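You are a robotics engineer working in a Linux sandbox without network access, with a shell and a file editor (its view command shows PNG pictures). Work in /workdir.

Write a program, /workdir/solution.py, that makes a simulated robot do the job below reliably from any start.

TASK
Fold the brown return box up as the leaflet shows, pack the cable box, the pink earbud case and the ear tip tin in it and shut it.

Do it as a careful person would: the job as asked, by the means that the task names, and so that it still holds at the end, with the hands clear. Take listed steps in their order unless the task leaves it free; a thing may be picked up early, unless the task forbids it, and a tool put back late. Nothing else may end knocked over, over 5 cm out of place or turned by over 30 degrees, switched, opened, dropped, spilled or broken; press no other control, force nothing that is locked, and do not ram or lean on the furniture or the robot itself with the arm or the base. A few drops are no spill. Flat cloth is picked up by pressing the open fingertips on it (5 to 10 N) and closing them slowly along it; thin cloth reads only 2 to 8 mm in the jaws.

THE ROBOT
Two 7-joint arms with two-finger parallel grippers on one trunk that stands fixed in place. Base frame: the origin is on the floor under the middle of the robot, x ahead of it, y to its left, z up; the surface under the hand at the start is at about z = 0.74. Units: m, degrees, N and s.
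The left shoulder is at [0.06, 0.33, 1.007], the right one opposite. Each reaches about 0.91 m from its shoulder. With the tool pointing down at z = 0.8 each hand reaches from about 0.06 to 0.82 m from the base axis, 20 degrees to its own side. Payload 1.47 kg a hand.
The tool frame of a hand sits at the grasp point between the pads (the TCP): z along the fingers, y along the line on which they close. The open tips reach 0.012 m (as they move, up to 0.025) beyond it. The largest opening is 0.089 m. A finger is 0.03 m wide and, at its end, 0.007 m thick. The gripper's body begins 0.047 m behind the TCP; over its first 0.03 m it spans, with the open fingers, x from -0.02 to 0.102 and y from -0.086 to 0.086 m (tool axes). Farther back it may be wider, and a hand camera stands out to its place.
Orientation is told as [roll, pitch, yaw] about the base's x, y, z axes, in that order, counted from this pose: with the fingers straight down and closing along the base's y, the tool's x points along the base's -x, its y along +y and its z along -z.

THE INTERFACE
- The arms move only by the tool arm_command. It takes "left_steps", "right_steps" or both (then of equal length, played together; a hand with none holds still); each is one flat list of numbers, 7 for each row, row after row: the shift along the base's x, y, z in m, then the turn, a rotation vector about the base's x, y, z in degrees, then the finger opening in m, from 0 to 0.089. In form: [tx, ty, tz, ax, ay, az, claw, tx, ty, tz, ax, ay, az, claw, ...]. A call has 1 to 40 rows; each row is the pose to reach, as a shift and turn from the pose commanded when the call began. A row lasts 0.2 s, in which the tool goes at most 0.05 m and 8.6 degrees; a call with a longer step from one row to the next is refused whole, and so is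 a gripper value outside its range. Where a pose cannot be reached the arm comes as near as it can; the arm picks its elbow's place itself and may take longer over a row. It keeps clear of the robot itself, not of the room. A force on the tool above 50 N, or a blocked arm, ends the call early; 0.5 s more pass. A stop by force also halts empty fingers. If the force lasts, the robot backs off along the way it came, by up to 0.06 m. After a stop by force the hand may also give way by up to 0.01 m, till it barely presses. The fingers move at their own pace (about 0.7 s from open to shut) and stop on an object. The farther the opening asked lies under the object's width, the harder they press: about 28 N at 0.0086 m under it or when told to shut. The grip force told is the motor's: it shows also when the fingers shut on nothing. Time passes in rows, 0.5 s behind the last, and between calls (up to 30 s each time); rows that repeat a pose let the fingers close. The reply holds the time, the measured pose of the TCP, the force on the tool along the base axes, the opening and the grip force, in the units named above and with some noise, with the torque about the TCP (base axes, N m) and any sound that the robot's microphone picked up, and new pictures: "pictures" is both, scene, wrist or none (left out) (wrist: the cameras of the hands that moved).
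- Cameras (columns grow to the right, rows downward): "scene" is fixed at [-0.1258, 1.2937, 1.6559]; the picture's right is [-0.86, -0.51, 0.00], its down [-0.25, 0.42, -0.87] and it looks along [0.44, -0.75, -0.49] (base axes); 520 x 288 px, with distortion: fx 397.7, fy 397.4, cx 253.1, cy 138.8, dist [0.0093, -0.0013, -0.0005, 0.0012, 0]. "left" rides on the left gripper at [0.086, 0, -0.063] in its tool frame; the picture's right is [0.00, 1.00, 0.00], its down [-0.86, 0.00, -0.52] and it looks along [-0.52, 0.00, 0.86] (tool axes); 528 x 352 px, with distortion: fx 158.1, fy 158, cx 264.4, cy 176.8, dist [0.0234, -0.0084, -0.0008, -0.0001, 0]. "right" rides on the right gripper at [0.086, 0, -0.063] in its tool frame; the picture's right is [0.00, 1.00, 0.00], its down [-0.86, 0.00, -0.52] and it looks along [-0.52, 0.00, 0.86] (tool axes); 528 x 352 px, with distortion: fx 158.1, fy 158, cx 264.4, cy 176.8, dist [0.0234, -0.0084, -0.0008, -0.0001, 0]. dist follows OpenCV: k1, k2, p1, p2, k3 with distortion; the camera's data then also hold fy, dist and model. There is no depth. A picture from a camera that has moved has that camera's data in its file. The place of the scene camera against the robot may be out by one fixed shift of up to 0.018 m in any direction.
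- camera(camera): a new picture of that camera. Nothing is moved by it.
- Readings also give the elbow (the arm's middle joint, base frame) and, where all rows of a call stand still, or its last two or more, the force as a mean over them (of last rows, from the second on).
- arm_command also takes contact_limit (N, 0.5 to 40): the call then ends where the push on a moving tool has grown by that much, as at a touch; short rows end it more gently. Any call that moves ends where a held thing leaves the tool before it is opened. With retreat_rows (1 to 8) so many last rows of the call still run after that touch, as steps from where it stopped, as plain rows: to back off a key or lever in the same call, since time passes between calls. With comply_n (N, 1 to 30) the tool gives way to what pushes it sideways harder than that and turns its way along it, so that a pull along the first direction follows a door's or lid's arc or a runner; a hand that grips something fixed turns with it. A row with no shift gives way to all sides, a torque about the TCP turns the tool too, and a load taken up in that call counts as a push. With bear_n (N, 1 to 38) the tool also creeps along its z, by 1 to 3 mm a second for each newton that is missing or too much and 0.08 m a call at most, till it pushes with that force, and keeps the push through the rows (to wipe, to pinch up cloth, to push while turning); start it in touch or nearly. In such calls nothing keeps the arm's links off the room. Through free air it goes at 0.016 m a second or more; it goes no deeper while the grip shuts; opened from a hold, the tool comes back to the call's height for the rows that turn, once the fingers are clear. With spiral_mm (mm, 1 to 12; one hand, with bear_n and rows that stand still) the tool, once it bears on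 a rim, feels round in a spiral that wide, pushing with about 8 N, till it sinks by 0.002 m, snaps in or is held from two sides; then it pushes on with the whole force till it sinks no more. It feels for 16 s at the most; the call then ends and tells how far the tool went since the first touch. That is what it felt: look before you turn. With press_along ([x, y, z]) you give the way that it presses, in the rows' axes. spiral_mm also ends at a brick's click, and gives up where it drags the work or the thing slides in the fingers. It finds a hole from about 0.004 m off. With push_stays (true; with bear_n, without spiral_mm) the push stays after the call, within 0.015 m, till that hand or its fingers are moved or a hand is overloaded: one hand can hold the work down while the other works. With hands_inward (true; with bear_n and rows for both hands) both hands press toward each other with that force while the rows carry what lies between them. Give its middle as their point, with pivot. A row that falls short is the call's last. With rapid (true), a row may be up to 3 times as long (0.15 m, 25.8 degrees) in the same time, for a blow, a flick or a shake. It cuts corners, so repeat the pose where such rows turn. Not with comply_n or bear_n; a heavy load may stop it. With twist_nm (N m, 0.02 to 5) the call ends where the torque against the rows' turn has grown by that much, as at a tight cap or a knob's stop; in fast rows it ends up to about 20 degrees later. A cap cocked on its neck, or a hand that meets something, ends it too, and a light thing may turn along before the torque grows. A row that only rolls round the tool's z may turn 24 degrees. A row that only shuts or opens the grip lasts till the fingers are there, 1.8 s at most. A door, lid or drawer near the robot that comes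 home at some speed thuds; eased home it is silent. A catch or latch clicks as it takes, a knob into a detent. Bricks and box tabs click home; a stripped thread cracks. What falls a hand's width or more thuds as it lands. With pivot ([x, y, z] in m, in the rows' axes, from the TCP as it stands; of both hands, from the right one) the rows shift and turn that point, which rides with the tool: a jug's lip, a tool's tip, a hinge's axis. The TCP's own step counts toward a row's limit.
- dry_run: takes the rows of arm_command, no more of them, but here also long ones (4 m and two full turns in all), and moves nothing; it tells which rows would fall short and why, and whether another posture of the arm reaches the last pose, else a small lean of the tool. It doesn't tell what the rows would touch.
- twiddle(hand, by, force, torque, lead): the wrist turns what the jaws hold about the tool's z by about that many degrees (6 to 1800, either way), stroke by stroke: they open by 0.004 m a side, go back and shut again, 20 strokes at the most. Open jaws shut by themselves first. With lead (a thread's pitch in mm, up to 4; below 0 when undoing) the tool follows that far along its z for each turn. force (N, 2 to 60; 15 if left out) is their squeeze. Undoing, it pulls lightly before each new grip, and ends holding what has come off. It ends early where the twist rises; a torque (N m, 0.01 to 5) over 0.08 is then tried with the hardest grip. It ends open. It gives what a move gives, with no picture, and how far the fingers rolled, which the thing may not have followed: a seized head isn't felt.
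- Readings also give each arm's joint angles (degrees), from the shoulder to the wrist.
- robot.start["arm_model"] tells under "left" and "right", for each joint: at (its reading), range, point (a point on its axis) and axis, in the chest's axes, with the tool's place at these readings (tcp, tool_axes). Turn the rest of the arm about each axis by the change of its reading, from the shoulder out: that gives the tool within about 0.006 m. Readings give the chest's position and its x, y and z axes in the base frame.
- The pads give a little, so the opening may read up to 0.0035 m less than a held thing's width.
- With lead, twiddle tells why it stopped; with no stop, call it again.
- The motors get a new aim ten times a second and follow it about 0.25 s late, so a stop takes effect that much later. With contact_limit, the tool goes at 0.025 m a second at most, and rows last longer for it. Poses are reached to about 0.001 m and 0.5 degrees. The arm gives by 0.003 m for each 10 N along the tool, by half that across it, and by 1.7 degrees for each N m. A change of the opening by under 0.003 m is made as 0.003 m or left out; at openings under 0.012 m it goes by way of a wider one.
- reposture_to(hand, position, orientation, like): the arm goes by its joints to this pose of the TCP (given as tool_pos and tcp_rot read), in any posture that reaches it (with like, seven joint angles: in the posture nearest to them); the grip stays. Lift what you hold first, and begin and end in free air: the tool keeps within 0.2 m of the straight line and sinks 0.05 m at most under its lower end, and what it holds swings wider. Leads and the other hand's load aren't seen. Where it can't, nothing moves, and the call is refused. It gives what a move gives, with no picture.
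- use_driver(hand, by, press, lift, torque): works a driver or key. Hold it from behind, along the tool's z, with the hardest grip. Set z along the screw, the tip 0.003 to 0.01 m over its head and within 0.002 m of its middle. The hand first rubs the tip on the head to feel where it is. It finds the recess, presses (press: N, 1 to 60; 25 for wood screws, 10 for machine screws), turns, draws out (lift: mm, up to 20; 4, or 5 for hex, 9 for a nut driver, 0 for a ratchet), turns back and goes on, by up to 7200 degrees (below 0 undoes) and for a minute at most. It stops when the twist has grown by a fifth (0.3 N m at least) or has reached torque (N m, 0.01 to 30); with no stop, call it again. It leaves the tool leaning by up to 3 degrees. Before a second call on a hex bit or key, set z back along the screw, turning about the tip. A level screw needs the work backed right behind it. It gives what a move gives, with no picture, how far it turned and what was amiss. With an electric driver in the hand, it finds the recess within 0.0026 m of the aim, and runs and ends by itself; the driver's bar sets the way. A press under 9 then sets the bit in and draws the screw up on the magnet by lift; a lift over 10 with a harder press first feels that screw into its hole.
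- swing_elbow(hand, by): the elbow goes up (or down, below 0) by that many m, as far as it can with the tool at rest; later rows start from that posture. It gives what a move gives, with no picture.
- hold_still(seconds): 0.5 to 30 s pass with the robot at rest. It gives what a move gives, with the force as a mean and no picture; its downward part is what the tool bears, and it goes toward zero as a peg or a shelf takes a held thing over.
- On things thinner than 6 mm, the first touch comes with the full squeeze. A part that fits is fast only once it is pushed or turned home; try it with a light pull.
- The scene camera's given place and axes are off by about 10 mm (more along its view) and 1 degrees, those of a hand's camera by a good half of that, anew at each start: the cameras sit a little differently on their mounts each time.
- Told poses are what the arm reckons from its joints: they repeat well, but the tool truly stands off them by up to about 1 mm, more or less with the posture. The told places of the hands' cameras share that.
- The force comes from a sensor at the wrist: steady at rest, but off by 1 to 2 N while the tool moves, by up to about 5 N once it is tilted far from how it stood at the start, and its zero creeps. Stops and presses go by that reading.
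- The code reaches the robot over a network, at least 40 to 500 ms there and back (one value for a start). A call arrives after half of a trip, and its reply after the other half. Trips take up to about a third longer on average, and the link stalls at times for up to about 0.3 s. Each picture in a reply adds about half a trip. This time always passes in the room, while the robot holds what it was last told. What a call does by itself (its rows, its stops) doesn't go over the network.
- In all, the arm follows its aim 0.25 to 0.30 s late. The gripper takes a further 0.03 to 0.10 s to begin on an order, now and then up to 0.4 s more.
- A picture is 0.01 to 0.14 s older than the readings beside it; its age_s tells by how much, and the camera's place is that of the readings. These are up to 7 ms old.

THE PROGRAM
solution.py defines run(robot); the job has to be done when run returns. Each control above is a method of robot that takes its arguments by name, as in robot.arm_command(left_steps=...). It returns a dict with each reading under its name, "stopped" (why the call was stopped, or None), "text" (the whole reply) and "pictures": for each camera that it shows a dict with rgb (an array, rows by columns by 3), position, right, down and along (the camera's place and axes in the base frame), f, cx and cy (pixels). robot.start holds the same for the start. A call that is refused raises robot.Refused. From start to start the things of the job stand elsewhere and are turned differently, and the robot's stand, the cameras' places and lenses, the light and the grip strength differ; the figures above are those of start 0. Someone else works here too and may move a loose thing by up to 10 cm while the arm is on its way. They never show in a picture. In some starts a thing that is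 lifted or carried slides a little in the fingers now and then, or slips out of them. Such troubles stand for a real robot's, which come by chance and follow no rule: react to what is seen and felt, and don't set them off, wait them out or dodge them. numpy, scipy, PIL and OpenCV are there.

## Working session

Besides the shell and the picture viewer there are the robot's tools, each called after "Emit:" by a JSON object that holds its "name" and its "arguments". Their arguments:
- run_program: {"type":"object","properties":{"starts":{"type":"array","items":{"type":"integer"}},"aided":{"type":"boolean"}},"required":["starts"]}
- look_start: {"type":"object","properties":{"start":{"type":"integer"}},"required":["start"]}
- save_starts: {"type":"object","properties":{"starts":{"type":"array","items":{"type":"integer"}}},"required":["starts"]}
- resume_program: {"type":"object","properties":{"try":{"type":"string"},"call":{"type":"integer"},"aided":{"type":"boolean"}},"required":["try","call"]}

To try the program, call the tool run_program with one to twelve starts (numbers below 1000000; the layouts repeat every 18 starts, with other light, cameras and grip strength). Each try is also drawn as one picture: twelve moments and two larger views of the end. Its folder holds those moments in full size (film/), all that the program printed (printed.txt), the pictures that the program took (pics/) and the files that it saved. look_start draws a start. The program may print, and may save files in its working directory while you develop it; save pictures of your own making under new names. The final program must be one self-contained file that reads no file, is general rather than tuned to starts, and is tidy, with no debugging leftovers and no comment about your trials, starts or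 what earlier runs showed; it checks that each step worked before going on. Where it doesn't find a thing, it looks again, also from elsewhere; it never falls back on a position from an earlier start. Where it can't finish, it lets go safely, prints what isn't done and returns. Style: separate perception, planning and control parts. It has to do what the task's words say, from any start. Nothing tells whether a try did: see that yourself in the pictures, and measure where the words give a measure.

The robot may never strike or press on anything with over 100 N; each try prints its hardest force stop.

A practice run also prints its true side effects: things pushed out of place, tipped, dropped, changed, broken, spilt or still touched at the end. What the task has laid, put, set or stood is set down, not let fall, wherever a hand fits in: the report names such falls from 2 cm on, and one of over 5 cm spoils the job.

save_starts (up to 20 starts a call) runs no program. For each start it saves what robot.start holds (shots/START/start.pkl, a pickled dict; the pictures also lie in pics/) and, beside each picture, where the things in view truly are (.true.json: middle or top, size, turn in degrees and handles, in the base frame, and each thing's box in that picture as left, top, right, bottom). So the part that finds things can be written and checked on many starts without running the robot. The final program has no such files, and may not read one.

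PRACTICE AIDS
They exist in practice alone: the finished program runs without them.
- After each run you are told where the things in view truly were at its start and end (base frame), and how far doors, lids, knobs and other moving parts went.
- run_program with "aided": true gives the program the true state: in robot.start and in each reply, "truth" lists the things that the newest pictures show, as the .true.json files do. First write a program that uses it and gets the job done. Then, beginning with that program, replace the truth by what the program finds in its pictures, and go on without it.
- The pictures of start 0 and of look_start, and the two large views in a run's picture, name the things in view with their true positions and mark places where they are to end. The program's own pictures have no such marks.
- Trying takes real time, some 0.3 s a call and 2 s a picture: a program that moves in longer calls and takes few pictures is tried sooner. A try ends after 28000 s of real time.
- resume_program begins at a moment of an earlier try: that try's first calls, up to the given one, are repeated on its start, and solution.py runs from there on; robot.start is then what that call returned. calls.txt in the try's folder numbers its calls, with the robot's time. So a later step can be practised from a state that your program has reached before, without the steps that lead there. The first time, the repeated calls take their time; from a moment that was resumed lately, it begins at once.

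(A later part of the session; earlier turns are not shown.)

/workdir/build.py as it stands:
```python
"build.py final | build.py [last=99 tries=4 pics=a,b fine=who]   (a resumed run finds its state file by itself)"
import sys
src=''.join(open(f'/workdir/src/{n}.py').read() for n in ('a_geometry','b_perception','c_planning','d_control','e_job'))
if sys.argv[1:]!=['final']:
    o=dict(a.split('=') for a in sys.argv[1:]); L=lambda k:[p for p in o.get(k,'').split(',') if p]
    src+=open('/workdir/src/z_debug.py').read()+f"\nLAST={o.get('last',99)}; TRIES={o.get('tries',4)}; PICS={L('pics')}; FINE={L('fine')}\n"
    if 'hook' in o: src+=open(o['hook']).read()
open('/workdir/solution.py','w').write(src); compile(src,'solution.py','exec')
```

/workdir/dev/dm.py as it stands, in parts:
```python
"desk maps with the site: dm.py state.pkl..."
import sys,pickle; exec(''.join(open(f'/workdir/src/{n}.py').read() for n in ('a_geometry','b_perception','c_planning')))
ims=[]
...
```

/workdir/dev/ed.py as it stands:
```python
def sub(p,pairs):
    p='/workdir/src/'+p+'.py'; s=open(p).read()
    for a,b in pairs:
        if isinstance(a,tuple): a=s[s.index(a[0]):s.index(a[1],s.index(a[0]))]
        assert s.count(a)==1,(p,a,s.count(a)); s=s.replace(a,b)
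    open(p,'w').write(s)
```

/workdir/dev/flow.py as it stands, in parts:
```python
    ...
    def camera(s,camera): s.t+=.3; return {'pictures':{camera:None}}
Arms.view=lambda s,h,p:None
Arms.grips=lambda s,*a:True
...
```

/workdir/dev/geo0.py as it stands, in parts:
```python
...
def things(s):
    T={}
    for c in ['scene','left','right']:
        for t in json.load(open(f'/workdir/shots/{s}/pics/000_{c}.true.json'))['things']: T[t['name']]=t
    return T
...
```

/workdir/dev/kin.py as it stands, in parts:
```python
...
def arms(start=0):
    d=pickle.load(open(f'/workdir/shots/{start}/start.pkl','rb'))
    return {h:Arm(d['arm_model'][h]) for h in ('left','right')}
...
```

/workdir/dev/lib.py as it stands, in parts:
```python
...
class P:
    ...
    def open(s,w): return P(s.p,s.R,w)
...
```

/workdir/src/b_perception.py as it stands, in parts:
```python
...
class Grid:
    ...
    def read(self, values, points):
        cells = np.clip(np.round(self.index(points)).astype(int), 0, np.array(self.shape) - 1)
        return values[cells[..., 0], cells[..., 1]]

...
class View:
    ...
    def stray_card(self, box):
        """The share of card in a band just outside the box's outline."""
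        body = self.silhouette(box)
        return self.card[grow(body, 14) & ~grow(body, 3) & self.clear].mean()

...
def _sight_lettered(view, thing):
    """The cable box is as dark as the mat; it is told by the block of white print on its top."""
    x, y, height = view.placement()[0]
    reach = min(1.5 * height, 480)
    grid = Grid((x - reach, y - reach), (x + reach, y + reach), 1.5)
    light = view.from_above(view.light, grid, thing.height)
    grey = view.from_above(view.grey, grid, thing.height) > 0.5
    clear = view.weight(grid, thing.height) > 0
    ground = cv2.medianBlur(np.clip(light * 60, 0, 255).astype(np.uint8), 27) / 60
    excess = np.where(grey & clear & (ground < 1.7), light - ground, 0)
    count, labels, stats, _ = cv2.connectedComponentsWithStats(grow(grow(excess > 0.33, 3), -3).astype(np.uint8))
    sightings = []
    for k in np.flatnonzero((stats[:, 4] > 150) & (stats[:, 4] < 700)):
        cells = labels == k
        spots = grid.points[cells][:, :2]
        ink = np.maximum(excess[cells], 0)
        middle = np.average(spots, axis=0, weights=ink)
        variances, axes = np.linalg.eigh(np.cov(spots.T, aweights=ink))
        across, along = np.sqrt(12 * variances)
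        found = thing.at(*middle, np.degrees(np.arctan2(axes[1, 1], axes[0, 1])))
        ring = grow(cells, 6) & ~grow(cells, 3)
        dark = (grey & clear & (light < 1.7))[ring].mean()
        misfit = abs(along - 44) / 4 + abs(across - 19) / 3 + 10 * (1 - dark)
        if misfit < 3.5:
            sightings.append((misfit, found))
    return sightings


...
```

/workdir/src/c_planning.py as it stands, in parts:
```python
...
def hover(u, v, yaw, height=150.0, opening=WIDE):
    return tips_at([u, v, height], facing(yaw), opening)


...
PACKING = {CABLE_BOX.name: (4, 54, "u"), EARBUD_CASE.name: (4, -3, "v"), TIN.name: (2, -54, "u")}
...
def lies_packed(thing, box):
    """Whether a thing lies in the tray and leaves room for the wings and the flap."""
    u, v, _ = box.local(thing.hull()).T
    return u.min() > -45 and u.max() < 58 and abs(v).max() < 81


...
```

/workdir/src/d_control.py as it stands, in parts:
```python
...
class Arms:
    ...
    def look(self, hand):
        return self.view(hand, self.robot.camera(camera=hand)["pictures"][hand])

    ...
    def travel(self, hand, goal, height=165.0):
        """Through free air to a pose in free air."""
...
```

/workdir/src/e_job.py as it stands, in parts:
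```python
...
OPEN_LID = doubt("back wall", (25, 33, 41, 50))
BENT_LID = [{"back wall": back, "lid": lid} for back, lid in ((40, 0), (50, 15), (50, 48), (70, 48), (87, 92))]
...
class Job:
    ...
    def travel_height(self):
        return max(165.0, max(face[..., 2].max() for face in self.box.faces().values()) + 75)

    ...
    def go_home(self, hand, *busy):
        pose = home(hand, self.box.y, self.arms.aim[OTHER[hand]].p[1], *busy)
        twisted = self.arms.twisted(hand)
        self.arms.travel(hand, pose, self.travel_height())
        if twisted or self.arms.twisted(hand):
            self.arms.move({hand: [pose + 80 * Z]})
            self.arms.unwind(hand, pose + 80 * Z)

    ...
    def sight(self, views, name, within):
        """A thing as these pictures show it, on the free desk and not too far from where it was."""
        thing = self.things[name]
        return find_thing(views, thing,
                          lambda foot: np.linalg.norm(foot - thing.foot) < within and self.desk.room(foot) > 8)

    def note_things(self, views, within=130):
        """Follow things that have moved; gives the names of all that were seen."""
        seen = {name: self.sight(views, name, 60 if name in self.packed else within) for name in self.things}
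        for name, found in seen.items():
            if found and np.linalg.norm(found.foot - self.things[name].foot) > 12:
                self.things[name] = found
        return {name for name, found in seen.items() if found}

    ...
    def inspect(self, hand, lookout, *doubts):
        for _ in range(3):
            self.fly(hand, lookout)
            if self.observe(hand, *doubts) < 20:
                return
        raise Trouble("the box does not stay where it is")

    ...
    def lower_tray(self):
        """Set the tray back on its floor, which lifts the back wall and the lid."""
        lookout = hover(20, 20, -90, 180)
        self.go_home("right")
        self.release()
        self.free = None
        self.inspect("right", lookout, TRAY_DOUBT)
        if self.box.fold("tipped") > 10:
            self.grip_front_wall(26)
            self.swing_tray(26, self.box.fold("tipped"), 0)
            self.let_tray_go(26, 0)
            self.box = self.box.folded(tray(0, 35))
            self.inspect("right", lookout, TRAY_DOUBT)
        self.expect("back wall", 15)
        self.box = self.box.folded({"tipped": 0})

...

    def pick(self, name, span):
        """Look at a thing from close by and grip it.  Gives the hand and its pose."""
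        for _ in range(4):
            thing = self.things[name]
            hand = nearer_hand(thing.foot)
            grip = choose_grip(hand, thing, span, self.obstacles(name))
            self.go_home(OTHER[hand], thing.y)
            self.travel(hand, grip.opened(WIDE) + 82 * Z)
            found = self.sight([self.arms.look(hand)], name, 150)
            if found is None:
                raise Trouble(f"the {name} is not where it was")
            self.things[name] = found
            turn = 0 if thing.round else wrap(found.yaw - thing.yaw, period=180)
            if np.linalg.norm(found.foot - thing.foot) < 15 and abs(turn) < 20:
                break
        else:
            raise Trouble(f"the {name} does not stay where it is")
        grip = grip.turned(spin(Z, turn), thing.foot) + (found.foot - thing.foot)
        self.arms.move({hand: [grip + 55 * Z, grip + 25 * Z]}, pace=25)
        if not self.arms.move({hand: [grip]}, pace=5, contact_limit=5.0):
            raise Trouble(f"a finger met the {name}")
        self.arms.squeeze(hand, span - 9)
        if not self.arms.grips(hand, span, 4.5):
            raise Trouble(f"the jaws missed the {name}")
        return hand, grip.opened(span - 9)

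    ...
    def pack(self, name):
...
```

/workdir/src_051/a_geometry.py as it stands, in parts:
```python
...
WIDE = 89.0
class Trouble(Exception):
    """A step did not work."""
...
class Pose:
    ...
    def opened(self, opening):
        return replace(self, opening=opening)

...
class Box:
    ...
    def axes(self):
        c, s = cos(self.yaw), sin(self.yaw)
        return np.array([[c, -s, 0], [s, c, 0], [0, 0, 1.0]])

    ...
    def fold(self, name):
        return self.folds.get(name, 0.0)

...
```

```bash
cd /workdir && cat > /tmp/e3.py <<'EOF'
exec(open('dev/ed.py').read())
sub('b_perception',[('''        misfit = abs(along - 44) / 4 + abs(across - 19) / 3 + 10 * (1 - dark)
''','''        contrast = np.percentile(light[cells], 80) / max(np.median(light[ring]), 0.1)
        misfit = abs(along - 44) / 4 + abs(across - 19) / 3 + 10 * (1 - dark) + 4 * max(contrast - 2.7, 0)
'''),('''it is told by the block of white print on its top."""''','''it is told by the block of white print on its top.

    A white label of the same size has more contrast than that."""''')])
sub('e_job',[('60 if name in self.packed else within','130 if name in self.packed else within'),
('''    def pick(self, name, span):''','''    def sight_closely(self, hand, name, above):
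        """Look at a thing from a pose above it and, since glare can hide it, from both sides of that."""
        self.travel(hand, above)
        found = self.sight([self.arms.look(hand)], name, 150)
        for side in (1, -1):
            if found is None:
                self.travel(hand, above + 80 * side * above.axes[:, 1] + (self.travel_height() - above.p[2]) * Z)
                found = self.sight([self.arms.look(hand)], name, 150)
                self.travel(hand, above)
        if found is None:
            raise Trouble(f"the {name} is not where it was")
        return found

    def pick(self, name, span):'''),
(('''            self.travel(hand, grip.opened(WIDE) + 82 * Z)''','''            turn = 0 if'''),'''            found = self.things[name] = self.sight_closely(hand, name, grip.opened(WIDE) + 82 * Z)
'''),
('''        self.go_home("right")
        self.inspect("left", hover(-70, 20, -90, 180), BENT_LID if self.box.fold("lid") else OPEN_LID)
''','''        tried = "lid" in self.box.folds
        self.go_home("right")
        self.inspect("left", hover(-70, 20, -90, 180), BENT_LID if tried else OPEN_LID)
        for name in PACKING:
            if not tried and not lies_packed(self.things[name], self.box):
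                self.pack(name)
                raise Trouble(f"the {name} had to be packed again")
''')])
EOF
python3 /tmp/e3.py && python3 dev/rate2.py '051*' '046*' '053*' && python3 dev/rate.py | grep cable; cat dev/mock.py
```

```text
[(('hit', 'cable box'), 47), (('hit', 'ear tip tin'), 55), (('hit', 'earbud case'), 30), (('miss', 'ear tip tin'), 1)]
cable box out 260 46 / 46 err p50,p90,max [2.9 4.3 4.6]
cable box out 450 43 / 69 err p50,p90,max [2.3 3.5 4.9]
cable box in 260 7 / 7 err p50,p90,max [2.6 3.2 3.4]
cable box in 450 15 / 16 err p50,p90,max [1.5 3.3 3.5]
"syntax/limit check: runs solution.py on a robot that follows perfectly"
import sys,pickle,json,glob,runpy,os,copy,numpy as np
from scipy.spatial.transform import Rotation as Rot
R0=np.diag([-1.,1,-1])
class Robot:
    class Refused(Exception): pass
    def __init__(s,k=12):
        s.start=pickle.load(open(f'/workdir/shots/{k}/start.pkl','rb')); s.r=dict(s.start); s.t=0; s.n=0
        T={}
        for f in glob.glob(f'/workdir/shots/{k}/pics/*.true.json'):
            j=json.load(open(f)); T.update({t['name']:t for t in (j['things'] if isinstance(j,dict) else j)})
        s.r['truth']=s.start['truth']=list(T.values()); s.r['text']=''; s.r['stopped']=None
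    def out(s,dt): s.t+=dt; s.n+=1; s.r['time_s']=s.t; return dict(s.r)
    def arm_command(s,**k):
        for h in ('left','right'):
            if h+'_steps' not in k: continue
            a=np.array(k[h+'_steps']).reshape(-1,7); assert 1<=len(a)<=40
            b=np.vstack([np.zeros(7),a]); assert np.linalg.norm(np.diff(b[:,:3],axis=0),axis=1).max()<=.05
            R=Rot.from_rotvec(b[:,3:6],degrees=True); assert np.degrees((R[1:]*R[:-1].inv()).magnitude()).max()<=24
            s.r[h+'_tool_pos']=list(np.array(s.r[h+'_tool_pos'])+a[-1,:3]); s.r[h+'_opening']=a[-1,6]
            s.r[h+'_tcp_rot']=list((R[-1]*Rot.from_euler('xyz',s.r[h+'_tcp_rot'],degrees=True)).as_euler('xyz',degrees=True))
        return s.out(len(a)*.2+.7)
    def camera(s,camera): return s.out(.3)
    def hold_still(s,seconds): return s.out(seconds)
    def dry_run(s,**k): return s.out(.2)
    def reposture_to(s,hand,position,orientation,like=None): s.r[hand+'_tool_pos']=position; s.r[hand+'_tcp_rot']=orientation; return s.out(3)
if __name__=='__main__':
    os.chdir('/tmp'); r=Robot(); runpy.run_path('/workdir/solution.py')['run'](r); print('mock ok',r.n,'calls',round(r.t),'s')
```

```bash
cd /workdir && python3 - <<'EOF'
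s=open('dev/flow.py').read()
s=s.replace("Arms.view=lambda s,h,p:None","class V:\n    def stray_card(s,b): return 0\nArms.view=lambda s,h,p:V()\nArms.twisted=lambda s,h:False")
open('dev/flow.py','w').write(s)
EOF
timeout 500 python3 dev/flow.py 2 4 2>&1 | tail -22; python3 build.py tries=4; cp -r src src_054
```

```text
2 242 621; 4 263 679; 
raise the right side     gap 9 (2, make_up)  max 671 (4, l)  min 264 (4, r) x 292 4 box 999 None roll 106 (4, r, curl_edge)
raise the left side      gap 8 (4, fold_panel)  max 672 (4, l)  min 273 (4, r) x 263 4 box 8 (4, r, press) roll 147 (4, r, travel)
lay the box crosswise    gap 90 (4, travel)  max 651 (4, l)  min 296 (2, r) x 259 2 box 16 (2, r, carry_box) roll 147 (4, r, travel)
fold the back ears in    gap 45 (2, fold_ears)  max 625 (2, r)  min 296 (2, r) x 303 2 box 5 (4, r, fold_ears) roll 135 (2, r, travel)
fold the front ears in   gap 45 (2, fold_ears)  max 615 (2, l)  min 275 (2, l) x 303 2 box 5 (2, l, fold_ears) roll 41 (2, l, travel)
raise the front wall     gap 16 (4, raise_front_wall)  max 643 (2, l)  min 402 (2, l) x 335 2 box 26 (2, l, raise_front_wall) roll 47 (2, l, travel)
lock the inner wall      gap 10 (4, lock_inner_wall)  max 565 (2, r)  min 408 (2, l) x 425 2 box -3 (2, l, lock_inner_wall) roll 37 (2, r, travel)
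crease the back wall     gap 86 (2, travel)  max 600 (2, r)  min 423 (4, r) x 475 4 box 7 (2, r, squeeze) roll 45 (2, r, travel)
fold the left wing       gap 9 (4, curl_edge)  max 649 (2, r)  min 409 (2, l) x 430 2 box 15 (2, l, press) roll 108 (2, r, fold_panel)
fold the right wing      gap 30 (2, curl_edge)  max 560 (2, r)  min 259 (4, r) x 262 4 box 70 (2, r, curl_edge) roll 119 (4, r, curl_edge)
fold the flap            gap 12 (4, curl_edge)  max 469 (2, r)  min 362 (4, r) x 365 4 box 39 (4, r, curl_edge) roll 106 (2, r, travel)
raise the back wall      gap 79 (2, travel)  max 613 (2, r)  min 408 (2, l) x 430 2 box -9 (2, r, swing_tray) roll 46 (2, l, travel)
pack the cable box       gap 123 (2, travel)  max 614 (2, r)  min 199 (4, r) x 255 4 box 3 (2, r, squeeze) roll 57 (4, r, put)
pack the earbud case     gap 85 (2, travel)  max 590 (2, r)  min 228 (2, l) x 276 2 box 31 (4, l, <lambda>) roll -71 (2, l, put)
pack the ear tip tin     gap 119 (2, travel)  max 590 (2, r)  min 239 (4, r) x 255 2 box 10 (2, r, put) roll -104 (4, r, put)
shut the lid             gap 36 (2, shut_lid)  max 612 (2, l)  min 408 (2, l) x 430 2 box -35 (2, r, shut_lid) roll 120 (2, l, shut_lid)
```

Emit:
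{"name": "run_program", "arguments": {"starts": [1,2,3,5,6,7,8,9], "aided": true}}

```text
start 1: the program ran to its end; ended at 838 s after 375 calls; force stops 0; side effects: none; picture: runs/055_start1/film.png
truly, at the start (base frame, m): brown return box middle [0.571, 0.039, 0.741], turned -89.0 degrees; cable box middle [0.683, -0.181, 0.749], turned 53.0 degrees; brown return box inside top [0.573, 0.039, 0.743], turned -89.0 degrees; pink earbud case middle [0.429, 0.234, 0.751], turned -5.0 degrees; ear tip tin middle [0.561, -0.183, 0.748], turned -35.0 degrees; brown return box left front ear middle [0.482, 0.154, 0.741], turned to -0.0 degrees (shut 90.0, open 0.0); brown return box left side middle [0.57, 0.156, 0.741], turned to 0.0 degrees (shut 90.0, open 0.0); brown return box front wall middle [0.484, 0.038, 0.741], turned to -0.0 degrees (shut 90.0, open 0.0); brown return box left back ear middle [0.656, 0.156, 0.741], turned to 0.0 degrees (shut 90.0, open 0.0); brown return box wall top middle [0.456, 0.038, 0.741], turned to -0.0 degrees (shut 90.0, open 0.0); brown return box inner wall middle [0.428, 0.037, 0.741], turned to -0.0 degrees (shut 90.0, open 0.0); brown return box right side middle [0.573, -0.078, 0.741], turned to 0.0 degrees (shut 90.0, open 0.0); brown return box right front ear middle [0.485, -0.079, 0.741], turned to -0.0 degrees (shut 90.0, open 0.0); green narrow plug middle [0.579, 0.408, 0.744], turned -90.0 degrees; brown return box back wall middle [0.658, 0.04, 0.741], turned to -0.0 degrees (shut 90.0, open 0.0); brown return box right back ear middle [0.659, -0.077, 0.741], turned to 0.0 degrees (shut 90.0, open 0.0)
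truly, at the end (base frame, m): brown return box middle [0.515, 0.02, 0.741], turned 180.0 degrees; cable box middle [0.684, -0.367, 0.749], turned 54.0 degrees; brown return box inside top [0.515, 0.018, 0.743], turned 180.0 degrees; pink earbud case middle [0.429, 0.234, 0.751], turned -5.0 degrees; ear tip tin middle [0.554, -0.367, 0.748], turned -35.0 degrees; green lead middle [0.469, 0.434, 0.742]; duster middle [0.583, -0.566, 0.761], its own corners [[0.541, -0.483, 0.751], [0.58, -0.535, 0.741], [0.683, -0.622, 0.754], [0.547, -0.492, 0.762]], 21% lying open; green narrow plug middle [0.579, 0.408, 0.744], turned -90.0 degrees; brown return box lid flap middle [0.513, -0.167, 0.862], turned to 60.0 degrees (shut 90.0, open 0.0); brown return box left lid wing middle [0.599, -0.117, 0.823], turned to 95.0 degrees (shut 90.0, open 0.0); green wide plug middle [0.58, 0.46, 0.744], turned -90.0 degrees; brown return box wall top middle [0.515, 0.078, 0.792], turned to 83.6 degrees (shut 90.0, open 0.0); brown return box front wall middle [0.515, 0.082, 0.767], turned to 89.5 degrees (shut 90.0, open 0.0); brown return box lid middle [0.514, -0.126, 0.807], turned to -0.4 degrees (shut 90.0, open 0.0); brown return box inner wall middle [0.515, 0.075, 0.768], turned to 95.5 degrees (shut 90.0, open 0.0); blue lead middle [0.47, 0.552, 0.742]
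truly, parts that move: brown return box left front ear turns from 90 (shut) to 0 (open) degrees: -0 at the start, -70.9 to 158.3 on the way, 89.6 at the end; brown return box left side turns from 90 (shut) to 0 (open) degrees: 0 at the start, 0 to 158.5 on the way, 91.3 at the end; brown return box front wall turns from 90 (shut) to 0 (open) degrees: -0 at the start, -0.1 to 90.5 on the way, 89.5 at the end; brown return box left back ear turns from 90 (shut) to 0 (open) degrees: 0 at the start, -70.9 to 160.6 on the way, 91.2 at the end; brown return box wall top turns from 90 (shut) to 0 (open) degrees: -0 at the start, -0 to 98.6 on the way, 83.6 at the end; brown return box inner wall turns from 90 (shut) to 0 (open) degrees: -0 at the start, -0 to 109.3 on the way, 95.5 at the end; brown return box right side turns from 90 (shut) to 0 (open) degrees: 0 at the start, 0 to 158.8 on the way, 91.3 at the end; brown return box right front ear turns from 90 (shut) to 0 (open) degrees: -0 at the start, -71.8 to 159.8 on the way, 89.6 at the end

start 2: the program ran to its end; ended at 792 s after 358 calls; force stops 0; side effects: none; picture: runs/055_start2/film.png
truly, at the start (base frame, m): brown return box middle [0.428, -0.032, 0.741], turned -98.0 degrees; cable box middle [0.369, -0.221, 0.749], turned -45.0 degrees; brown return box inside top [0.429, -0.032, 0.743], turned -98.0 degrees; pink earbud case middle [0.276, 0.256, 0.751], turned 116.0 degrees; ear tip tin middle [0.256, -0.192, 0.748], turned -156.0 degrees; brown return box left side middle [0.443, 0.084, 0.741], turned to 0.0 degrees (shut 90.0, open 0.0); brown return box right side middle [0.412, -0.147, 0.741], turned to 0.0 degrees (shut 90.0, open 0.0); brown return box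 left front ear middle [0.357, 0.095, 0.741], turned to -0.0 degrees (shut 90.0, open 0.0); brown return box right back ear middle [0.497, -0.159, 0.741], turned to 0.0 degrees (shut 90.0, open 0.0); brown return box right front ear middle [0.325, -0.135, 0.741], turned to -0.0 degrees (shut 90.0, open 0.0); brown return box left back ear middle [0.529, 0.072, 0.741], turned to 0.0 degrees (shut 90.0, open 0.0); brown return box right lid wing middle [0.583, -0.159, 0.741], turned to 0.0 degrees (shut 90.0, open 0.0); brown return box back wall middle [0.514, -0.044, 0.741], turned to -0.0 degrees (shut 90.0, open 0.0); brown return box front wall middle [0.342, -0.02, 0.741], turned to -0.0 degrees (shut 90.0, open 0.0); brown return box left lid wing middle [0.611, 0.049, 0.741], turned to 0.0 degrees (shut 90.0, open 0.0); brown return box wall top middle [0.314, -0.016, 0.741], turned to -0.0 degrees (shut 90.0, open 0.0)
truly, at the end (base frame, m): brown return box middle [0.473, 0.018, 0.741], turned -180.0 degrees; cable box middle [0.398, -0.366, 0.749], turned -46.0 degrees; brown return box inside top [0.473, 0.016, 0.743], turned -180.0 degrees; pink earbud case middle [0.276, 0.256, 0.751], turned 116.0 degrees; ear tip tin middle [0.256, -0.192, 0.748], turned -156.0 degrees; green narrow plug middle [0.429, 0.408, 0.744], turned -90.0 degrees; brown return box lid flap middle [0.474, -0.168, 0.863], turned to 60.0 degrees (shut 90.0, open 0.0); duster middle [0.433, -0.566, 0.761], its own corners [[0.391, -0.484, 0.751], [0.43, -0.535, 0.741], [0.533, -0.623, 0.754], [0.397, -0.492, 0.762]], 21% lying open; green wide plug middle [0.43, 0.46, 0.744], turned -90.0 degrees; repaired phone middle [0.601, 0.402, 0.783], turned -90.0 degrees; brown return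 box right lid wing middle [0.389, -0.119, 0.824], turned to 95.2 degrees (shut 90.0, open 0.0); green lead middle [0.319, 0.434, 0.742]; brown return box lid middle [0.474, -0.127, 0.808], turned to -0.1 degrees (shut 90.0, open 0.0); brown return box wall top middle [0.473, 0.076, 0.792], turned to 83.3 degrees (shut 90.0, open 0.0); brown return box front wall middle [0.473, 0.08, 0.767], turned to 89.5 degrees (shut 90.0, open 0.0); blue narrow plug middle [0.429, 0.526, 0.744], turned -90.0 degrees
truly, parts that move: brown return box left side turns from 90 (shut) to 0 (open) degrees: 0 at the start, 0 to 158.6 on the way, 91.4 at the end; brown return box right side turns from 90 (shut) to 0 (open) degrees: 0 at the start, 0 to 159.1 on the way, 91.4 at the end; brown return box left front ear turns from 90 (shut) to 0 (open) degrees: -0 at the start, -71.4 to 159.7 on the way, 89.6 at the end; brown return box right back ear turns from 90 (shut) to 0 (open) degrees: 0 at the start, -72.9 to 158.6 on the way, 89.9 at the end; brown return box right front ear turns from 90 (shut) to 0 (open) degrees: -0 at the start, -73 to 160 on the way, 89.6 at the end; brown return box left back ear turns from 90 (shut) to 0 (open) degrees: 0 at the start, -71.4 to 161.2 on the way, 91.3 at the end; brown return box right lid wing turns from 90 (shut) to 0 (open) degrees: 0 at the start, 0 to 163 on the way, 95.2 at the end; brown return box back wall turns from 90 (shut) to 0 (open) degrees: -0 at the start, -1.3 to 89.9 on the way, 38.5 at the end

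start 3: the program ran to its end; ended at 866 s after 354 calls; force stops 0; side effects: none; picture: runs/055_start3/film.png
truly, at the start (base frame, m): brown return box middle [0.371, -0.061, 0.741], turned -98.0 degrees; cable box middle [0.463, -0.268, 0.749], turned 150.0 degrees; brown return box inside top [0.372, -0.061, 0.743], turned -98.0 degrees; pink earbud case middle [0.326, 0.202, 0.751], turned 140.0 degrees; ear tip tin middle [0.357, -0.26, 0.748], turned 70.0 degrees; brown return box left side middle [0.387, 0.054, 0.741], turned to 0.0 degrees (shut 90.0, open 0.0); brown return box left back ear middle [0.473, 0.042, 0.741], turned to 0.0 degrees (shut 90.0, open 0.0); brown return box right back ear middle [0.44, -0.189, 0.741], turned to 0.0 degrees (shut 90.0, open 0.0); brown return box left front ear middle [0.301, 0.066, 0.741], turned to -0.0 degrees (shut 90.0, open 0.0); brown return box right lid wing middle [0.525, -0.19, 0.741], turned to 0.0 degrees (shut 90.0, open 0.0); brown return box back wall middle [0.457, -0.074, 0.741], turned to -0.0 degrees (shut 90.0, open 0.0); brown return box front wall middle [0.285, -0.049, 0.741], turned to -0.0 degrees (shut 90.0, open 0.0); brown return box right side middle [0.354, -0.177, 0.741], turned to 0.0 degrees (shut 90.0, open 0.0); brown return box wall top middle [0.257, -0.045, 0.741], turned to -0.0 degrees (shut 90.0, open 0.0); brown return box left lid wing middle [0.555, 0.019, 0.741], turned to 0.0 degrees (shut 90.0, open 0.0); duster middle [0.482, -0.666, 0.761], its own corners [[0.441, -0.584, 0.751], [0.48, -0.636, 0.741], [0.583, -0.723, 0.754], [0.447, -0.592, 0.762]], 21% lying open
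truly, at the end (base frame, m): brown return box inside top [0.474, 0.017, 0.743], turned -180.0 degrees; green narrow plug middle [0.479, 0.308, 0.744], turned -90.0 degrees; green lead middle [0.37, 0.334, 0.742]; green wide plug middle [0.48, 0.36, 0.744], turned -90.0 degrees; blue narrow plug middle [0.479, 0.426, 0.744], turned -90.0 degrees; blue lead middle [0.37, 0.452, 0.742]; blue wide plug middle [0.48, 0.478, 0.744], turned -90.0 degrees; repaired phone middle [0.651, 0.302, 0.783], turned -90.0 degrees; brown return box wall top middle [0.473, 0.078, 0.792], turned to 84.1 degrees (shut 90.0, open 0.0); repaired phone middle [0.651, 0.386, 0.783], turned -90.0 degrees; brown return box back wall middle [0.474, -0.044, 0.767], turned to 87.5 degrees (shut 90.0, open 0.0); brown return box front wall middle [0.473, 0.081, 0.767], turned to 89.5 degrees (shut 90.0, open 0.0); brown return box inner wall middle [0.473, 0.074, 0.768], turned to 95.1 degrees (shut 90.0, open 0.0); repaired phone middle [0.651, 0.47, 0.783], turned -90.0 degrees; brown return box lid middle [0.474, 0.012, 0.792], turned to 92.5 degrees (shut 90.0, open 0.0); brown return box right side middle [0.383, 0.019, 0.767], turned to 91.4 degrees (shut 90.0, open 0.0)
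truly, parts that move: brown return box left side turns from 90 (shut) to 0 (open) degrees: 0 at the start, 0 to 158.9 on the way, 91.3 at the end; brown return box left back ear turns from 90 (shut) to 0 (open) degrees: 0 at the start, -72.2 to 159.9 on the way, 89.5 at the end; brown return box right back ear turns from 90 (shut) to 0 (open) degrees: 0 at the start, -73.1 to 161.5 on the way, 89.5 at the end; brown return box left front ear turns from 90 (shut) to 0 (open) degrees: -0 at the start, -72.2 to 157.7 on the way, 89.6 at the end; brown return box right lid wing turns from 90 (shut) to 0 (open) degrees: 0 at the start, 0 to 163.1 on the way, 94.9 at the end; brown return box back wall turns from 90 (shut) to 0 (open) degrees: -0 at the start, -1 to 90.5 on the way, 87.5 at the end; brown return box front wall turns from 90 (shut) to 0 (open) degrees: -0 at the start, -0 to 90.5 on the way, 89.5 at the end; brown return box right side turns from 90 (shut) to 0 (open) degrees: 0 at the start, 0 to 159.2 on the way, 91.4 at the end

start 5: the program ran to its end; ended at 979 s after 418 calls; force stops 0; side effects: none; picture: runs/055_start5/film.png
truly, at the start (base frame, m): brown return box middle [0.447, -0.126, 0.741], turned -57.0 degrees; cable box middle [0.445, -0.359, 0.749], turned -34.0 degrees; brown return box inside top [0.448, -0.125, 0.743], turned -57.0 degrees; pink earbud case middle [0.405, 0.154, 0.751], turned -12.0 degrees; ear tip tin middle [0.581, -0.331, 0.748], turned 22.0 degrees; brown return box left back ear middle [0.457, 0.019, 0.741], turned to 0.0 degrees (shut 90.0, open 0.0); brown return box left lid wing middle [0.534, 0.055, 0.741], turned to 0.0 degrees (shut 90.0, open 0.0); brown return box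 left side middle [0.384, -0.028, 0.741], turned to 0.0 degrees (shut 90.0, open 0.0); brown return box back wall middle [0.52, -0.079, 0.741], turned to -0.0 degrees (shut 90.0, open 0.0); brown return box lid middle [0.589, -0.035, 0.741], turned to -0.0 degrees (shut 90.0, open 0.0); brown return box left front ear middle [0.31, -0.075, 0.741], turned to -0.0 degrees (shut 90.0, open 0.0); brown return box lid flap middle [0.653, 0.006, 0.741], turned to 0.0 degrees (shut 90.0, open 0.0); brown return box front wall middle [0.374, -0.173, 0.741], turned to -0.0 degrees (shut 90.0, open 0.0); brown return box right front ear middle [0.436, -0.271, 0.741], turned to -0.0 degrees (shut 90.0, open 0.0); brown return box right back ear middle [0.582, -0.178, 0.741], turned to 0.0 degrees (shut 90.0, open 0.0); brown return box right lid wing middle [0.648, -0.122, 0.741], turned to 0.0 degrees (shut 90.0, open 0.0)
truly, at the end (base frame, m): brown return box middle [0.472, 0.007, 0.741], turned 179.0 degrees; cable box middle [0.525, 0.003, 0.752], turned -91.0 degrees; brown return box inside top [0.472, 0.006, 0.743], turned 179.0 degrees; pink earbud case middle [0.761, 0.137, 0.751], turned -18.0 degrees; ear tip tin middle [0.581, -0.331, 0.748], turned 22.0 degrees; brown return box lid flap middle [0.469, -0.179, 0.863], turned to 60.3 degrees (shut 90.0, open 0.0); brown return box right lid wing middle [0.384, -0.128, 0.824], turned to 95.7 degrees (shut 90.0, open 0.0); brown return box lid middle [0.47, -0.138, 0.807], turned to -0.2 degrees (shut 90.0, open 0.0); repaired phone middle [0.701, 0.252, 0.783], turned -90.0 degrees; brown return box left lid wing middle [0.555, -0.13, 0.824], turned to 95.2 degrees (shut 90.0, open 0.0); repaired phone middle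 [0.701, 0.336, 0.783], turned -90.0 degrees; brown return box back wall middle [0.471, -0.074, 0.757], turned to 38.3 degrees (shut 90.0, open 0.0); brown return box right back ear middle [0.408, -0.049, 0.766], turned to 90.8 degrees (shut 90.0, open 0.0); brown return box left front ear middle [0.534, 0.065, 0.766], turned to 89.6 degrees (shut 90.0, open 0.0); brown return box left side middle [0.563, 0.006, 0.767], turned to 91.4 degrees (shut 90.0, open 0.0); brown return box left back ear middle [0.534, -0.052, 0.766], turned to 90.5 degrees (shut 90.0, open 0.0)
truly, parts that move: brown return box left back ear turns from 90 (shut) to 0 (open) degrees: 0 at the start, -73 to 159.7 on the way, 90.5 at the end; brown return box left lid wing turns from 90 (shut) to 0 (open) degrees: 0 at the start, 0 to 162.7 on the way, 95.2 at the end; brown return box left side turns from 90 (shut) to 0 (open) degrees: 0 at the start, 0 to 159.2 on the way, 91.4 at the end; brown return box back wall turns from 90 (shut) to 0 (open) degrees: -0 at the start, -1.5 to 88.7 on the way, 38.3 at the end; brown return box lid turns from 90 (shut) to 0 (open) degrees: -0 at the start, -0.2 to 2.2 on the way, -0.2 at the end; brown return box left front ear turns from 90 (shut) to 0 (open) degrees: -0 at the start, -73.1 to 157.4 on the way, 89.6 at the end; brown return box lid flap turns from 90 (shut) to 0 (open) degrees: 0 at the start, 0 to 107.1 on the way, 60.3 at the end; brown return box front wall turns from 90 (shut) to 0 (open) degrees: -0 at the start, -0 to 90.5 on the way, 89.5 at the end

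start 6: the program ran to its end; ended at 874 s after 348 calls; force stops 0; side effects: none; picture: runs/055_start6/film.png
truly, at the start (base frame, m): brown return box middle [0.467, -0.02, 0.741], turned -91.0 degrees; cable box middle [0.39, -0.194, 0.749], turned -149.0 degrees; brown return box inside top [0.468, -0.02, 0.743], turned -91.0 degrees; pink earbud case middle [0.346, 0.255, 0.751], turned -137.0 degrees; ear tip tin middle [0.297, -0.146, 0.748], turned 17.0 degrees; brown return box left side middle [0.468, 0.096, 0.741], turned to 0.0 degrees (shut 90.0, open 0.0); brown return box left front ear middle [0.381, 0.097, 0.741], turned to -0.0 degrees (shut 90.0, open 0.0); brown return box left back ear middle [0.555, 0.095, 0.741], turned to 0.0 degrees (shut 90.0, open 0.0); brown return box front wall middle [0.38, -0.019, 0.741], turned to -0.0 degrees (shut 90.0, open 0.0); brown return box right side middle [0.465, -0.137, 0.741], turned to 0.0 degrees (shut 90.0, open 0.0); brown return box right front ear middle [0.378, -0.136, 0.741], turned to -0.0 degrees (shut 90.0, open 0.0); brown return box wall top middle [0.352, -0.019, 0.741], turned to -0.0 degrees (shut 90.0, open 0.0); brown return box back wall middle [0.554, -0.021, 0.741], turned to -0.0 degrees (shut 90.0, open 0.0); brown return box inner wall middle [0.324, -0.018, 0.741], turned to -0.0 degrees (shut 90.0, open 0.0); brown return box left lid wing middle [0.639, 0.083, 0.741], turned to 0.0 degrees (shut 90.0, open 0.0); brown return box right back ear middle [0.551, -0.138, 0.741], turned to 0.0 degrees (shut 90.0, open 0.0)
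truly, at the end (base frame, m): brown return box inside top [0.474, 0.019, 0.743], turned 179.0 degrees; green narrow plug middle [0.479, 0.358, 0.744], turned -90.0 degrees; green lead middle [0.369, 0.384, 0.742]; green wide plug middle [0.48, 0.41, 0.744], turned -90.0 degrees; blue narrow plug middle [0.479, 0.476, 0.744], turned -90.0 degrees; repaired phone middle [0.651, 0.352, 0.783], turned -90.0 degrees; blue lead middle [0.37, 0.502, 0.742]; brown return box wall top middle [0.475, 0.079, 0.792], turned to 85.7 degrees (shut 90.0, open 0.0); brown return box back wall middle [0.473, -0.042, 0.767], turned to 87.5 degrees (shut 90.0, open 0.0); brown return box front wall middle [0.475, 0.083, 0.767], turned to 89.4 degrees (shut 90.0, open 0.0); blue wide plug middle [0.48, 0.528, 0.744], turned -90.0 degrees; brown return box inner wall middle [0.475, 0.076, 0.767], turned to 93.5 degrees (shut 90.0, open 0.0); brown return box lid middle [0.474, 0.014, 0.792], turned to 92.3 degrees (shut 90.0, open 0.0); brown return box right side middle [0.383, 0.023, 0.767], turned to 91.4 degrees (shut 90.0, open 0.0); brown return box left lid wing middle [0.559, 0.015, 0.773], turned to 95.3 degrees (shut 90.0, open 0.0); brown return box left side middle [0.565, 0.019, 0.767], turned to 91.3 degrees (shut 90.0, open 0.0)
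truly, parts that move: brown return box left side turns from 90 (shut) to 0 (open) degrees: 0 at the start, 0 to 158.8 on the way, 91.3 at the end; brown return box left front ear turns from 90 (shut) to 0 (open) degrees: -0 at the start, -72 to 159.1 on the way, 89.6 at the end; brown return box left back ear turns from 90 (shut) to 0 (open) degrees: 0 at the start, -72 to 159.7 on the way, 89.5 at the end; brown return box front wall turns from 90 (shut) to 0 (open) degrees: -0 at the start, -0.1 to 90.6 on the way, 89.4 at the end; brown return box right side turns from 90 (shut) to 0 (open) degrees: 0 at the start, 0 to 159.3 on the way, 91.4 at the end; brown return box right front ear turns from 90 (shut) to 0 (open) degrees: -0 at the start, -73.6 to 158.9 on the way, 89.6 at the end; brown return box wall top turns from 90 (shut) to 0 (open) degrees: -0 at the start, -0 to 98.8 on the way, 85.7 at the end; brown return box back wall turns from 90 (shut) to 0 (open) degrees: -0 at the start, -1.2 to 90.6 on the way, 87.5 at the end

start 7: the program ran to its end; ended at 1145 s after 459 calls; force stops 0; side effects: none; picture: runs/055_start7/film.png
truly, at the start (base frame, m): brown return box middle [0.424, 0.017, 0.741], turned -72.0 degrees; cable box middle [0.414, -0.201, 0.749], turned -50.0 degrees; brown return box inside top [0.426, 0.017, 0.743], turned -72.0 degrees; pink earbud case middle [0.332, 0.221, 0.751], turned -81.0 degrees; ear tip tin middle [0.304, -0.174, 0.748], turned -15.0 degrees; brown return box left back ear middle [0.471, 0.154, 0.741], turned to 0.0 degrees (shut 90.0, open 0.0); brown return box left side middle [0.389, 0.128, 0.741], turned to 0.0 degrees (shut 90.0, open 0.0); brown return box right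 front ear middle [0.377, -0.121, 0.741], turned to -0.0 degrees (shut 90.0, open 0.0); brown return box left lid wing middle [0.555, 0.169, 0.741], turned to 0.0 degrees (shut 90.0, open 0.0); brown return box right side middle [0.46, -0.094, 0.741], turned to 0.0 degrees (shut 90.0, open 0.0); brown return box left front ear middle [0.306, 0.101, 0.741], turned to -0.0 degrees (shut 90.0, open 0.0); brown return box back wall middle [0.507, 0.043, 0.741], turned to -0.0 degrees (shut 90.0, open 0.0); brown return box lid middle [0.585, 0.068, 0.741], turned to -0.0 degrees (shut 90.0, open 0.0); brown return box right back ear middle [0.542, -0.068, 0.741], turned to 0.0 degrees (shut 90.0, open 0.0); brown return box front wall middle [0.342, -0.01, 0.741], turned to -0.0 degrees (shut 90.0, open 0.0); brown return box wall top middle [0.315, -0.018, 0.741], turned to -0.0 degrees (shut 90.0, open 0.0)
truly, at the end (base frame, m): brown return box middle [0.473, 0.017, 0.741], turned -179.0 degrees; cable box middle [0.503, -0.339, 0.749], turned -49.0 degrees; brown return box inside top [0.473, 0.016, 0.743], turned -179.0 degrees; pink earbud case middle [0.348, 0.242, 0.751], turned -80.0 degrees; ear tip tin middle [0.364, -0.372, 0.748], turned -15.0 degrees; brown return box lid flap middle [0.477, -0.167, 0.865], turned to 60.1 degrees (shut 90.0, open 0.0); brown return box lid middle [0.476, -0.127, 0.809], turned to -0.1 degrees (shut 90.0, open 0.0); green narrow plug middle [0.479, 0.408, 0.744], turned -90.0 degrees; brown return box left lid wing middle [0.561, -0.116, 0.825], turned to 95.4 degrees (shut 90.0, open 0.0); green lead middle [0.369, 0.434, 0.742]; duster middle [0.483, -0.566, 0.761], its own corners [[0.441, -0.484, 0.751], [0.48,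 -0.535, 0.741], [0.583, -0.622, 0.754], [0.447, -0.492, 0.762]], 21% lying open; green wide plug middle [0.48, 0.46, 0.744], turned -90.0 degrees; brown return box right lid wing middle [0.391, -0.119, 0.825], turned to 96.2 degrees (shut 90.0, open 0.0); brown return box wall top middle [0.472, 0.076, 0.792], turned to 83.8 degrees (shut 90.0, open 0.0); repaired phone middle [0.651, 0.402, 0.783], turned -90.0 degrees; brown return box front wall middle [0.472, 0.079, 0.767], turned to 89.5 degrees (shut 90.0, open 0.0)
truly, parts that move: brown return box left back ear turns from 90 (shut) to 0 (open) degrees: 0 at the start, -72.7 to 160.9 on the way, 91.1 at the end; brown return box left side turns from 90 (shut) to 0 (open) degrees: 0 at the start, 0 to 159 on the way, 91.3 at the end; brown return box right front ear turns from 90 (shut) to 0 (open) degrees: -0 at the start, -71.5 to 160.8 on the way, 89.6 at the end; brown return box left lid wing turns from 90 (shut) to 0 (open) degrees: 0 at the start, 0 to 162.1 on the way, 95.4 at the end; brown return box right side turns from 90 (shut) to 0 (open) degrees: 0 at the start, 0 to 158.7 on the way, 91.3 at the end; brown return box left front ear turns from 90 (shut) to 0 (open) degrees: -0 at the start, -72.7 to 157.7 on the way, 89.6 at the end; brown return box back wall turns from 90 (shut) to 0 (open) degrees: -0 at the start, -1.2 to 90.2 on the way, 39.1 at the end; brown return box lid turns from 90 (shut) to 0 (open) degrees: -0 at the start, -0.2 to 0.6 on the way, -0.1 at the end

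start 8: the program ran to its end; ended at 839 s after 383 calls; force stops 0; side effects: none; picture: runs/055_start8/film.png
truly, at the start (base frame, m): brown return box middle [0.431, -0.007, 0.741], turned -63.0 degrees; cable box middle [0.549, -0.223, 0.749], turned 19.0 degrees; brown return box inside top [0.433, -0.006, 0.743], turned -63.0 degrees; pink earbud case middle [0.457, 0.219, 0.751], turned -46.0 degrees; ear tip tin middle [0.652, -0.107, 0.748], turned -77.0 degrees; brown return box lid flap middle [0.649, 0.105, 0.741], turned to 0.0 degrees (shut 90.0, open 0.0); brown return box left lid wing middle [0.535, 0.165, 0.741], turned to 0.0 degrees (shut 90.0, open 0.0); brown return box lid middle [0.581, 0.07, 0.741], turned to -0.0 degrees (shut 90.0, open 0.0); repaired phone middle [0.701, 0.402, 0.783], turned -90.0 degrees; brown return box left back ear middle [0.455, 0.136, 0.741], turned to 0.0 degrees (shut 90.0, open 0.0); brown return box back wall middle [0.508, 0.033, 0.741], turned to -0.0 degrees (shut 90.0, open 0.0); brown return box right lid wing middle [0.632, -0.023, 0.741], turned to 0.0 degrees (shut 90.0, open 0.0); green narrow plug middle [0.529, 0.408, 0.744], turned -90.0 degrees; leaflet middle [0.886, 0.003, 0.873], turned -93.0 degrees; repaired phone middle [0.701, 0.486, 0.783], turned -90.0 degrees; duster middle [0.532, -0.566, 0.761], its own corners [[0.491, -0.484, 0.751], [0.53, -0.536, 0.741], [0.633, -0.623, 0.754], [0.497, -0.492, 0.762]], 21% lying open
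truly, at the end (base frame, m): brown return box middle [0.474, 0.023, 0.741], turned 180.0 degrees; cable box middle [0.557, -0.372, 0.749], turned 19.0 degrees; brown return box inside top [0.474, 0.022, 0.743], turned 180.0 degrees; pink earbud case middle [0.407, 0.252, 0.751], turned -47.0 degrees; ear tip tin middle [0.707, -0.208, 0.748], turned -77.0 degrees; duster middle [0.532, -0.566, 0.761], its own corners [[0.491, -0.484, 0.751], [0.53, -0.536, 0.741], [0.633, -0.623, 0.754], [0.497, -0.492, 0.762]], 21% lying open; green lead middle [0.42, 0.434, 0.742]; brown return box lid flap middle [0.474, -0.164, 0.862], turned to 60.0 degrees (shut 90.0, open 0.0); green narrow plug middle [0.529, 0.408, 0.744], turned -90.0 degrees; green wide plug middle [0.53, 0.46, 0.744], turned -90.0 degrees; brown return box left lid wing middle [0.559, -0.113, 0.823], turned to 94.9 degrees (shut 90.0, open 0.0); brown return box lid middle [0.474, -0.122, 0.807], turned to -0.4 degrees (shut 90.0, open 0.0); brown return box wall top middle [0.474, 0.082, 0.792], turned to 83.8 degrees (shut 90.0, open 0.0); brown return box front wall middle [0.474, 0.085, 0.767], turned to 89.5 degrees (shut 90.0, open 0.0); brown return box inner wall middle [0.474, 0.078, 0.768], turned to 95.3 degrees (shut 90.0, open 0.0); blue lead middle [0.42, 0.552, 0.742]
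truly, parts that move: brown return box lid flap turns from 90 (shut) to 0 (open) degrees: 0 at the start, 0 to 106.6 on the way, 60 at the end; brown return box left lid wing turns from 90 (shut) to 0 (open) degrees: 0 at the start, 0 to 162.8 on the way, 94.9 at the end; brown return box lid turns from 90 (shut) to 0 (open) degrees: -0 at the start, -0.4 to 1.4 on the way, -0.4 at the end; brown return box left back ear turns from 90 (shut) to 0 (open) degrees: 0 at the start, -73.4 to 162.2 on the way, 92 at the end; brown return box back wall turns from 90 (shut) to 0 (open) degrees: -0 at the start, -0.6 to 89.5 on the way, 38.3 at the end; brown return box right lid wing turns from 90 (shut) to 0 (open) degrees: 0 at the start, 0 to 163.6 on the way, 95.4 at the end; brown return box left side turns from 90 (shut) to 0 (open) degrees: 0 at the start, 0 to 159.3 on the way, 91.4 at the end; brown return box right side turns from 90 (shut) to 0 (open) degrees: -0 at the start, -0 to 158.9 on the way, 91.4 at the end

start 9: the program ran to its end; ended at 756 s after 337 calls; force stops 0; side effects: ch phone blue is still touched; picture: runs/055_start9/film.png
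truly, at the start (base frame, m): brown return box middle [0.499, -0.136, 0.741], turned -64.0 degrees; cable box middle [0.651, -0.302, 0.749], turned -105.0 degrees; brown return box inside top [0.501, -0.135, 0.743], turned -64.0 degrees; pink earbud case middle [0.451, 0.182, 0.751], turned 70.0 degrees; ear tip tin middle [0.422, -0.342, 0.748], turned 170.0 degrees; brown return box left back ear middle [0.525, 0.007, 0.741], turned to 0.0 degrees (shut 90.0, open 0.0); brown return box left side middle [0.448, -0.031, 0.741], turned to -0.0 degrees (shut 90.0, open 0.0); brown return box left front ear middle [0.369, -0.07, 0.741], turned to -0.0 degrees (shut 90.0, open 0.0); brown return box left lid wing middle [0.606, 0.034, 0.741], turned to 0.0 degrees (shut 90.0, open 0.0); brown return box back wall middle [0.577, -0.098, 0.741], turned to -0.0 degrees (shut 90.0, open 0.0); brown return box lid middle [0.65, -0.062, 0.741], turned to -0.0 degrees (shut 90.0, open 0.0); brown return box front wall middle [0.421, -0.174, 0.741], turned to -0.0 degrees (shut 90.0, open 0.0); brown return box wall top middle [0.396, -0.187, 0.741], turned to -0.0 degrees (shut 90.0, open 0.0); green lead middle [0.469, 0.284, 0.742]; brown return box right front ear middle [0.472, -0.279, 0.741], turned to -0.0 degrees (shut 90.0, open 0.0); green narrow plug middle [0.579, 0.258, 0.744], turned -90.0 degrees
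truly, at the end (base frame, m): brown return box middle [0.511, 0.009, 0.741], turned -179.0 degrees; cable box middle [0.565, 0.007, 0.752], turned -89.0 degrees; brown return box inside top [0.511, 0.007, 0.743], turned -179.0 degrees; pink earbud case middle [0.628, 0.227, 0.751], turned 71.0 degrees; ear tip tin middle [0.422, -0.342, 0.748], turned 170.0 degrees; green narrow plug middle [0.579, 0.258, 0.744], turned -90.0 degrees; green wide plug middle [0.58, 0.31, 0.744], turned -90.0 degrees; repaired phone middle [0.751, 0.253, 0.783], turned -90.0 degrees; brown return box lid flap middle [0.514, -0.178, 0.862], turned to 60.4 degrees (shut 90.0, open 0.0); blue narrow plug middle [0.579, 0.376, 0.744], turned -90.0 degrees; repaired phone middle [0.751, 0.336, 0.783], turned -90.0 degrees; green lead middle [0.469, 0.284, 0.742]; brown return box right lid wing middle [0.428, -0.129, 0.823], turned to 94.9 degrees (shut 90.0, open 0.0); brown return box wall top middle [0.51, 0.068, 0.792], turned to 83.7 degrees (shut 90.0, open 0.0); brown return box inner wall middle [0.51, 0.064, 0.768], turned to 95.5 degrees (shut 90.0, open 0.0); brown return box lid middle [0.513, -0.137, 0.807], turned to -0.4 degrees (shut 90.0, open 0.0)
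truly, parts that move: brown return box left back ear turns from 90 (shut) to 0 (open) degrees: 0 at the start, -72.3 to 159.7 on the way, 91.1 at the end; brown return box left side turns from 90 (shut) to 0 (open) degrees: -0 at the start, -0 to 158.9 on the way, 91.3 at the end; brown return box left front ear turns from 90 (shut) to 0 (open) degrees: -0 at the start, -72.3 to 158 on the way, 89.6 at the end; brown return box left lid wing turns from 90 (shut) to 0 (open) degrees: 0 at the start, 0 to 162.5 on the way, 94.6 at the end; brown return box back wall turns from 90 (shut) to 0 (open) degrees: -0 at the start, -1.3 to 90 on the way, 38.2 at the end; brown return box lid turns from 90 (shut) to 0 (open) degrees: -0 at the start, -0.4 to 0.6 on the way, -0.4 at the end; brown return box front wall turns from 90 (shut) to 0 (open) degrees: -0 at the start, -0 to 90.6 on the way, 89.5 at the end; brown return box wall top turns from 90 (shut) to 0 (open) degrees: -0 at the start, -0 to 98.7 on the way, 83.7 at the end
```

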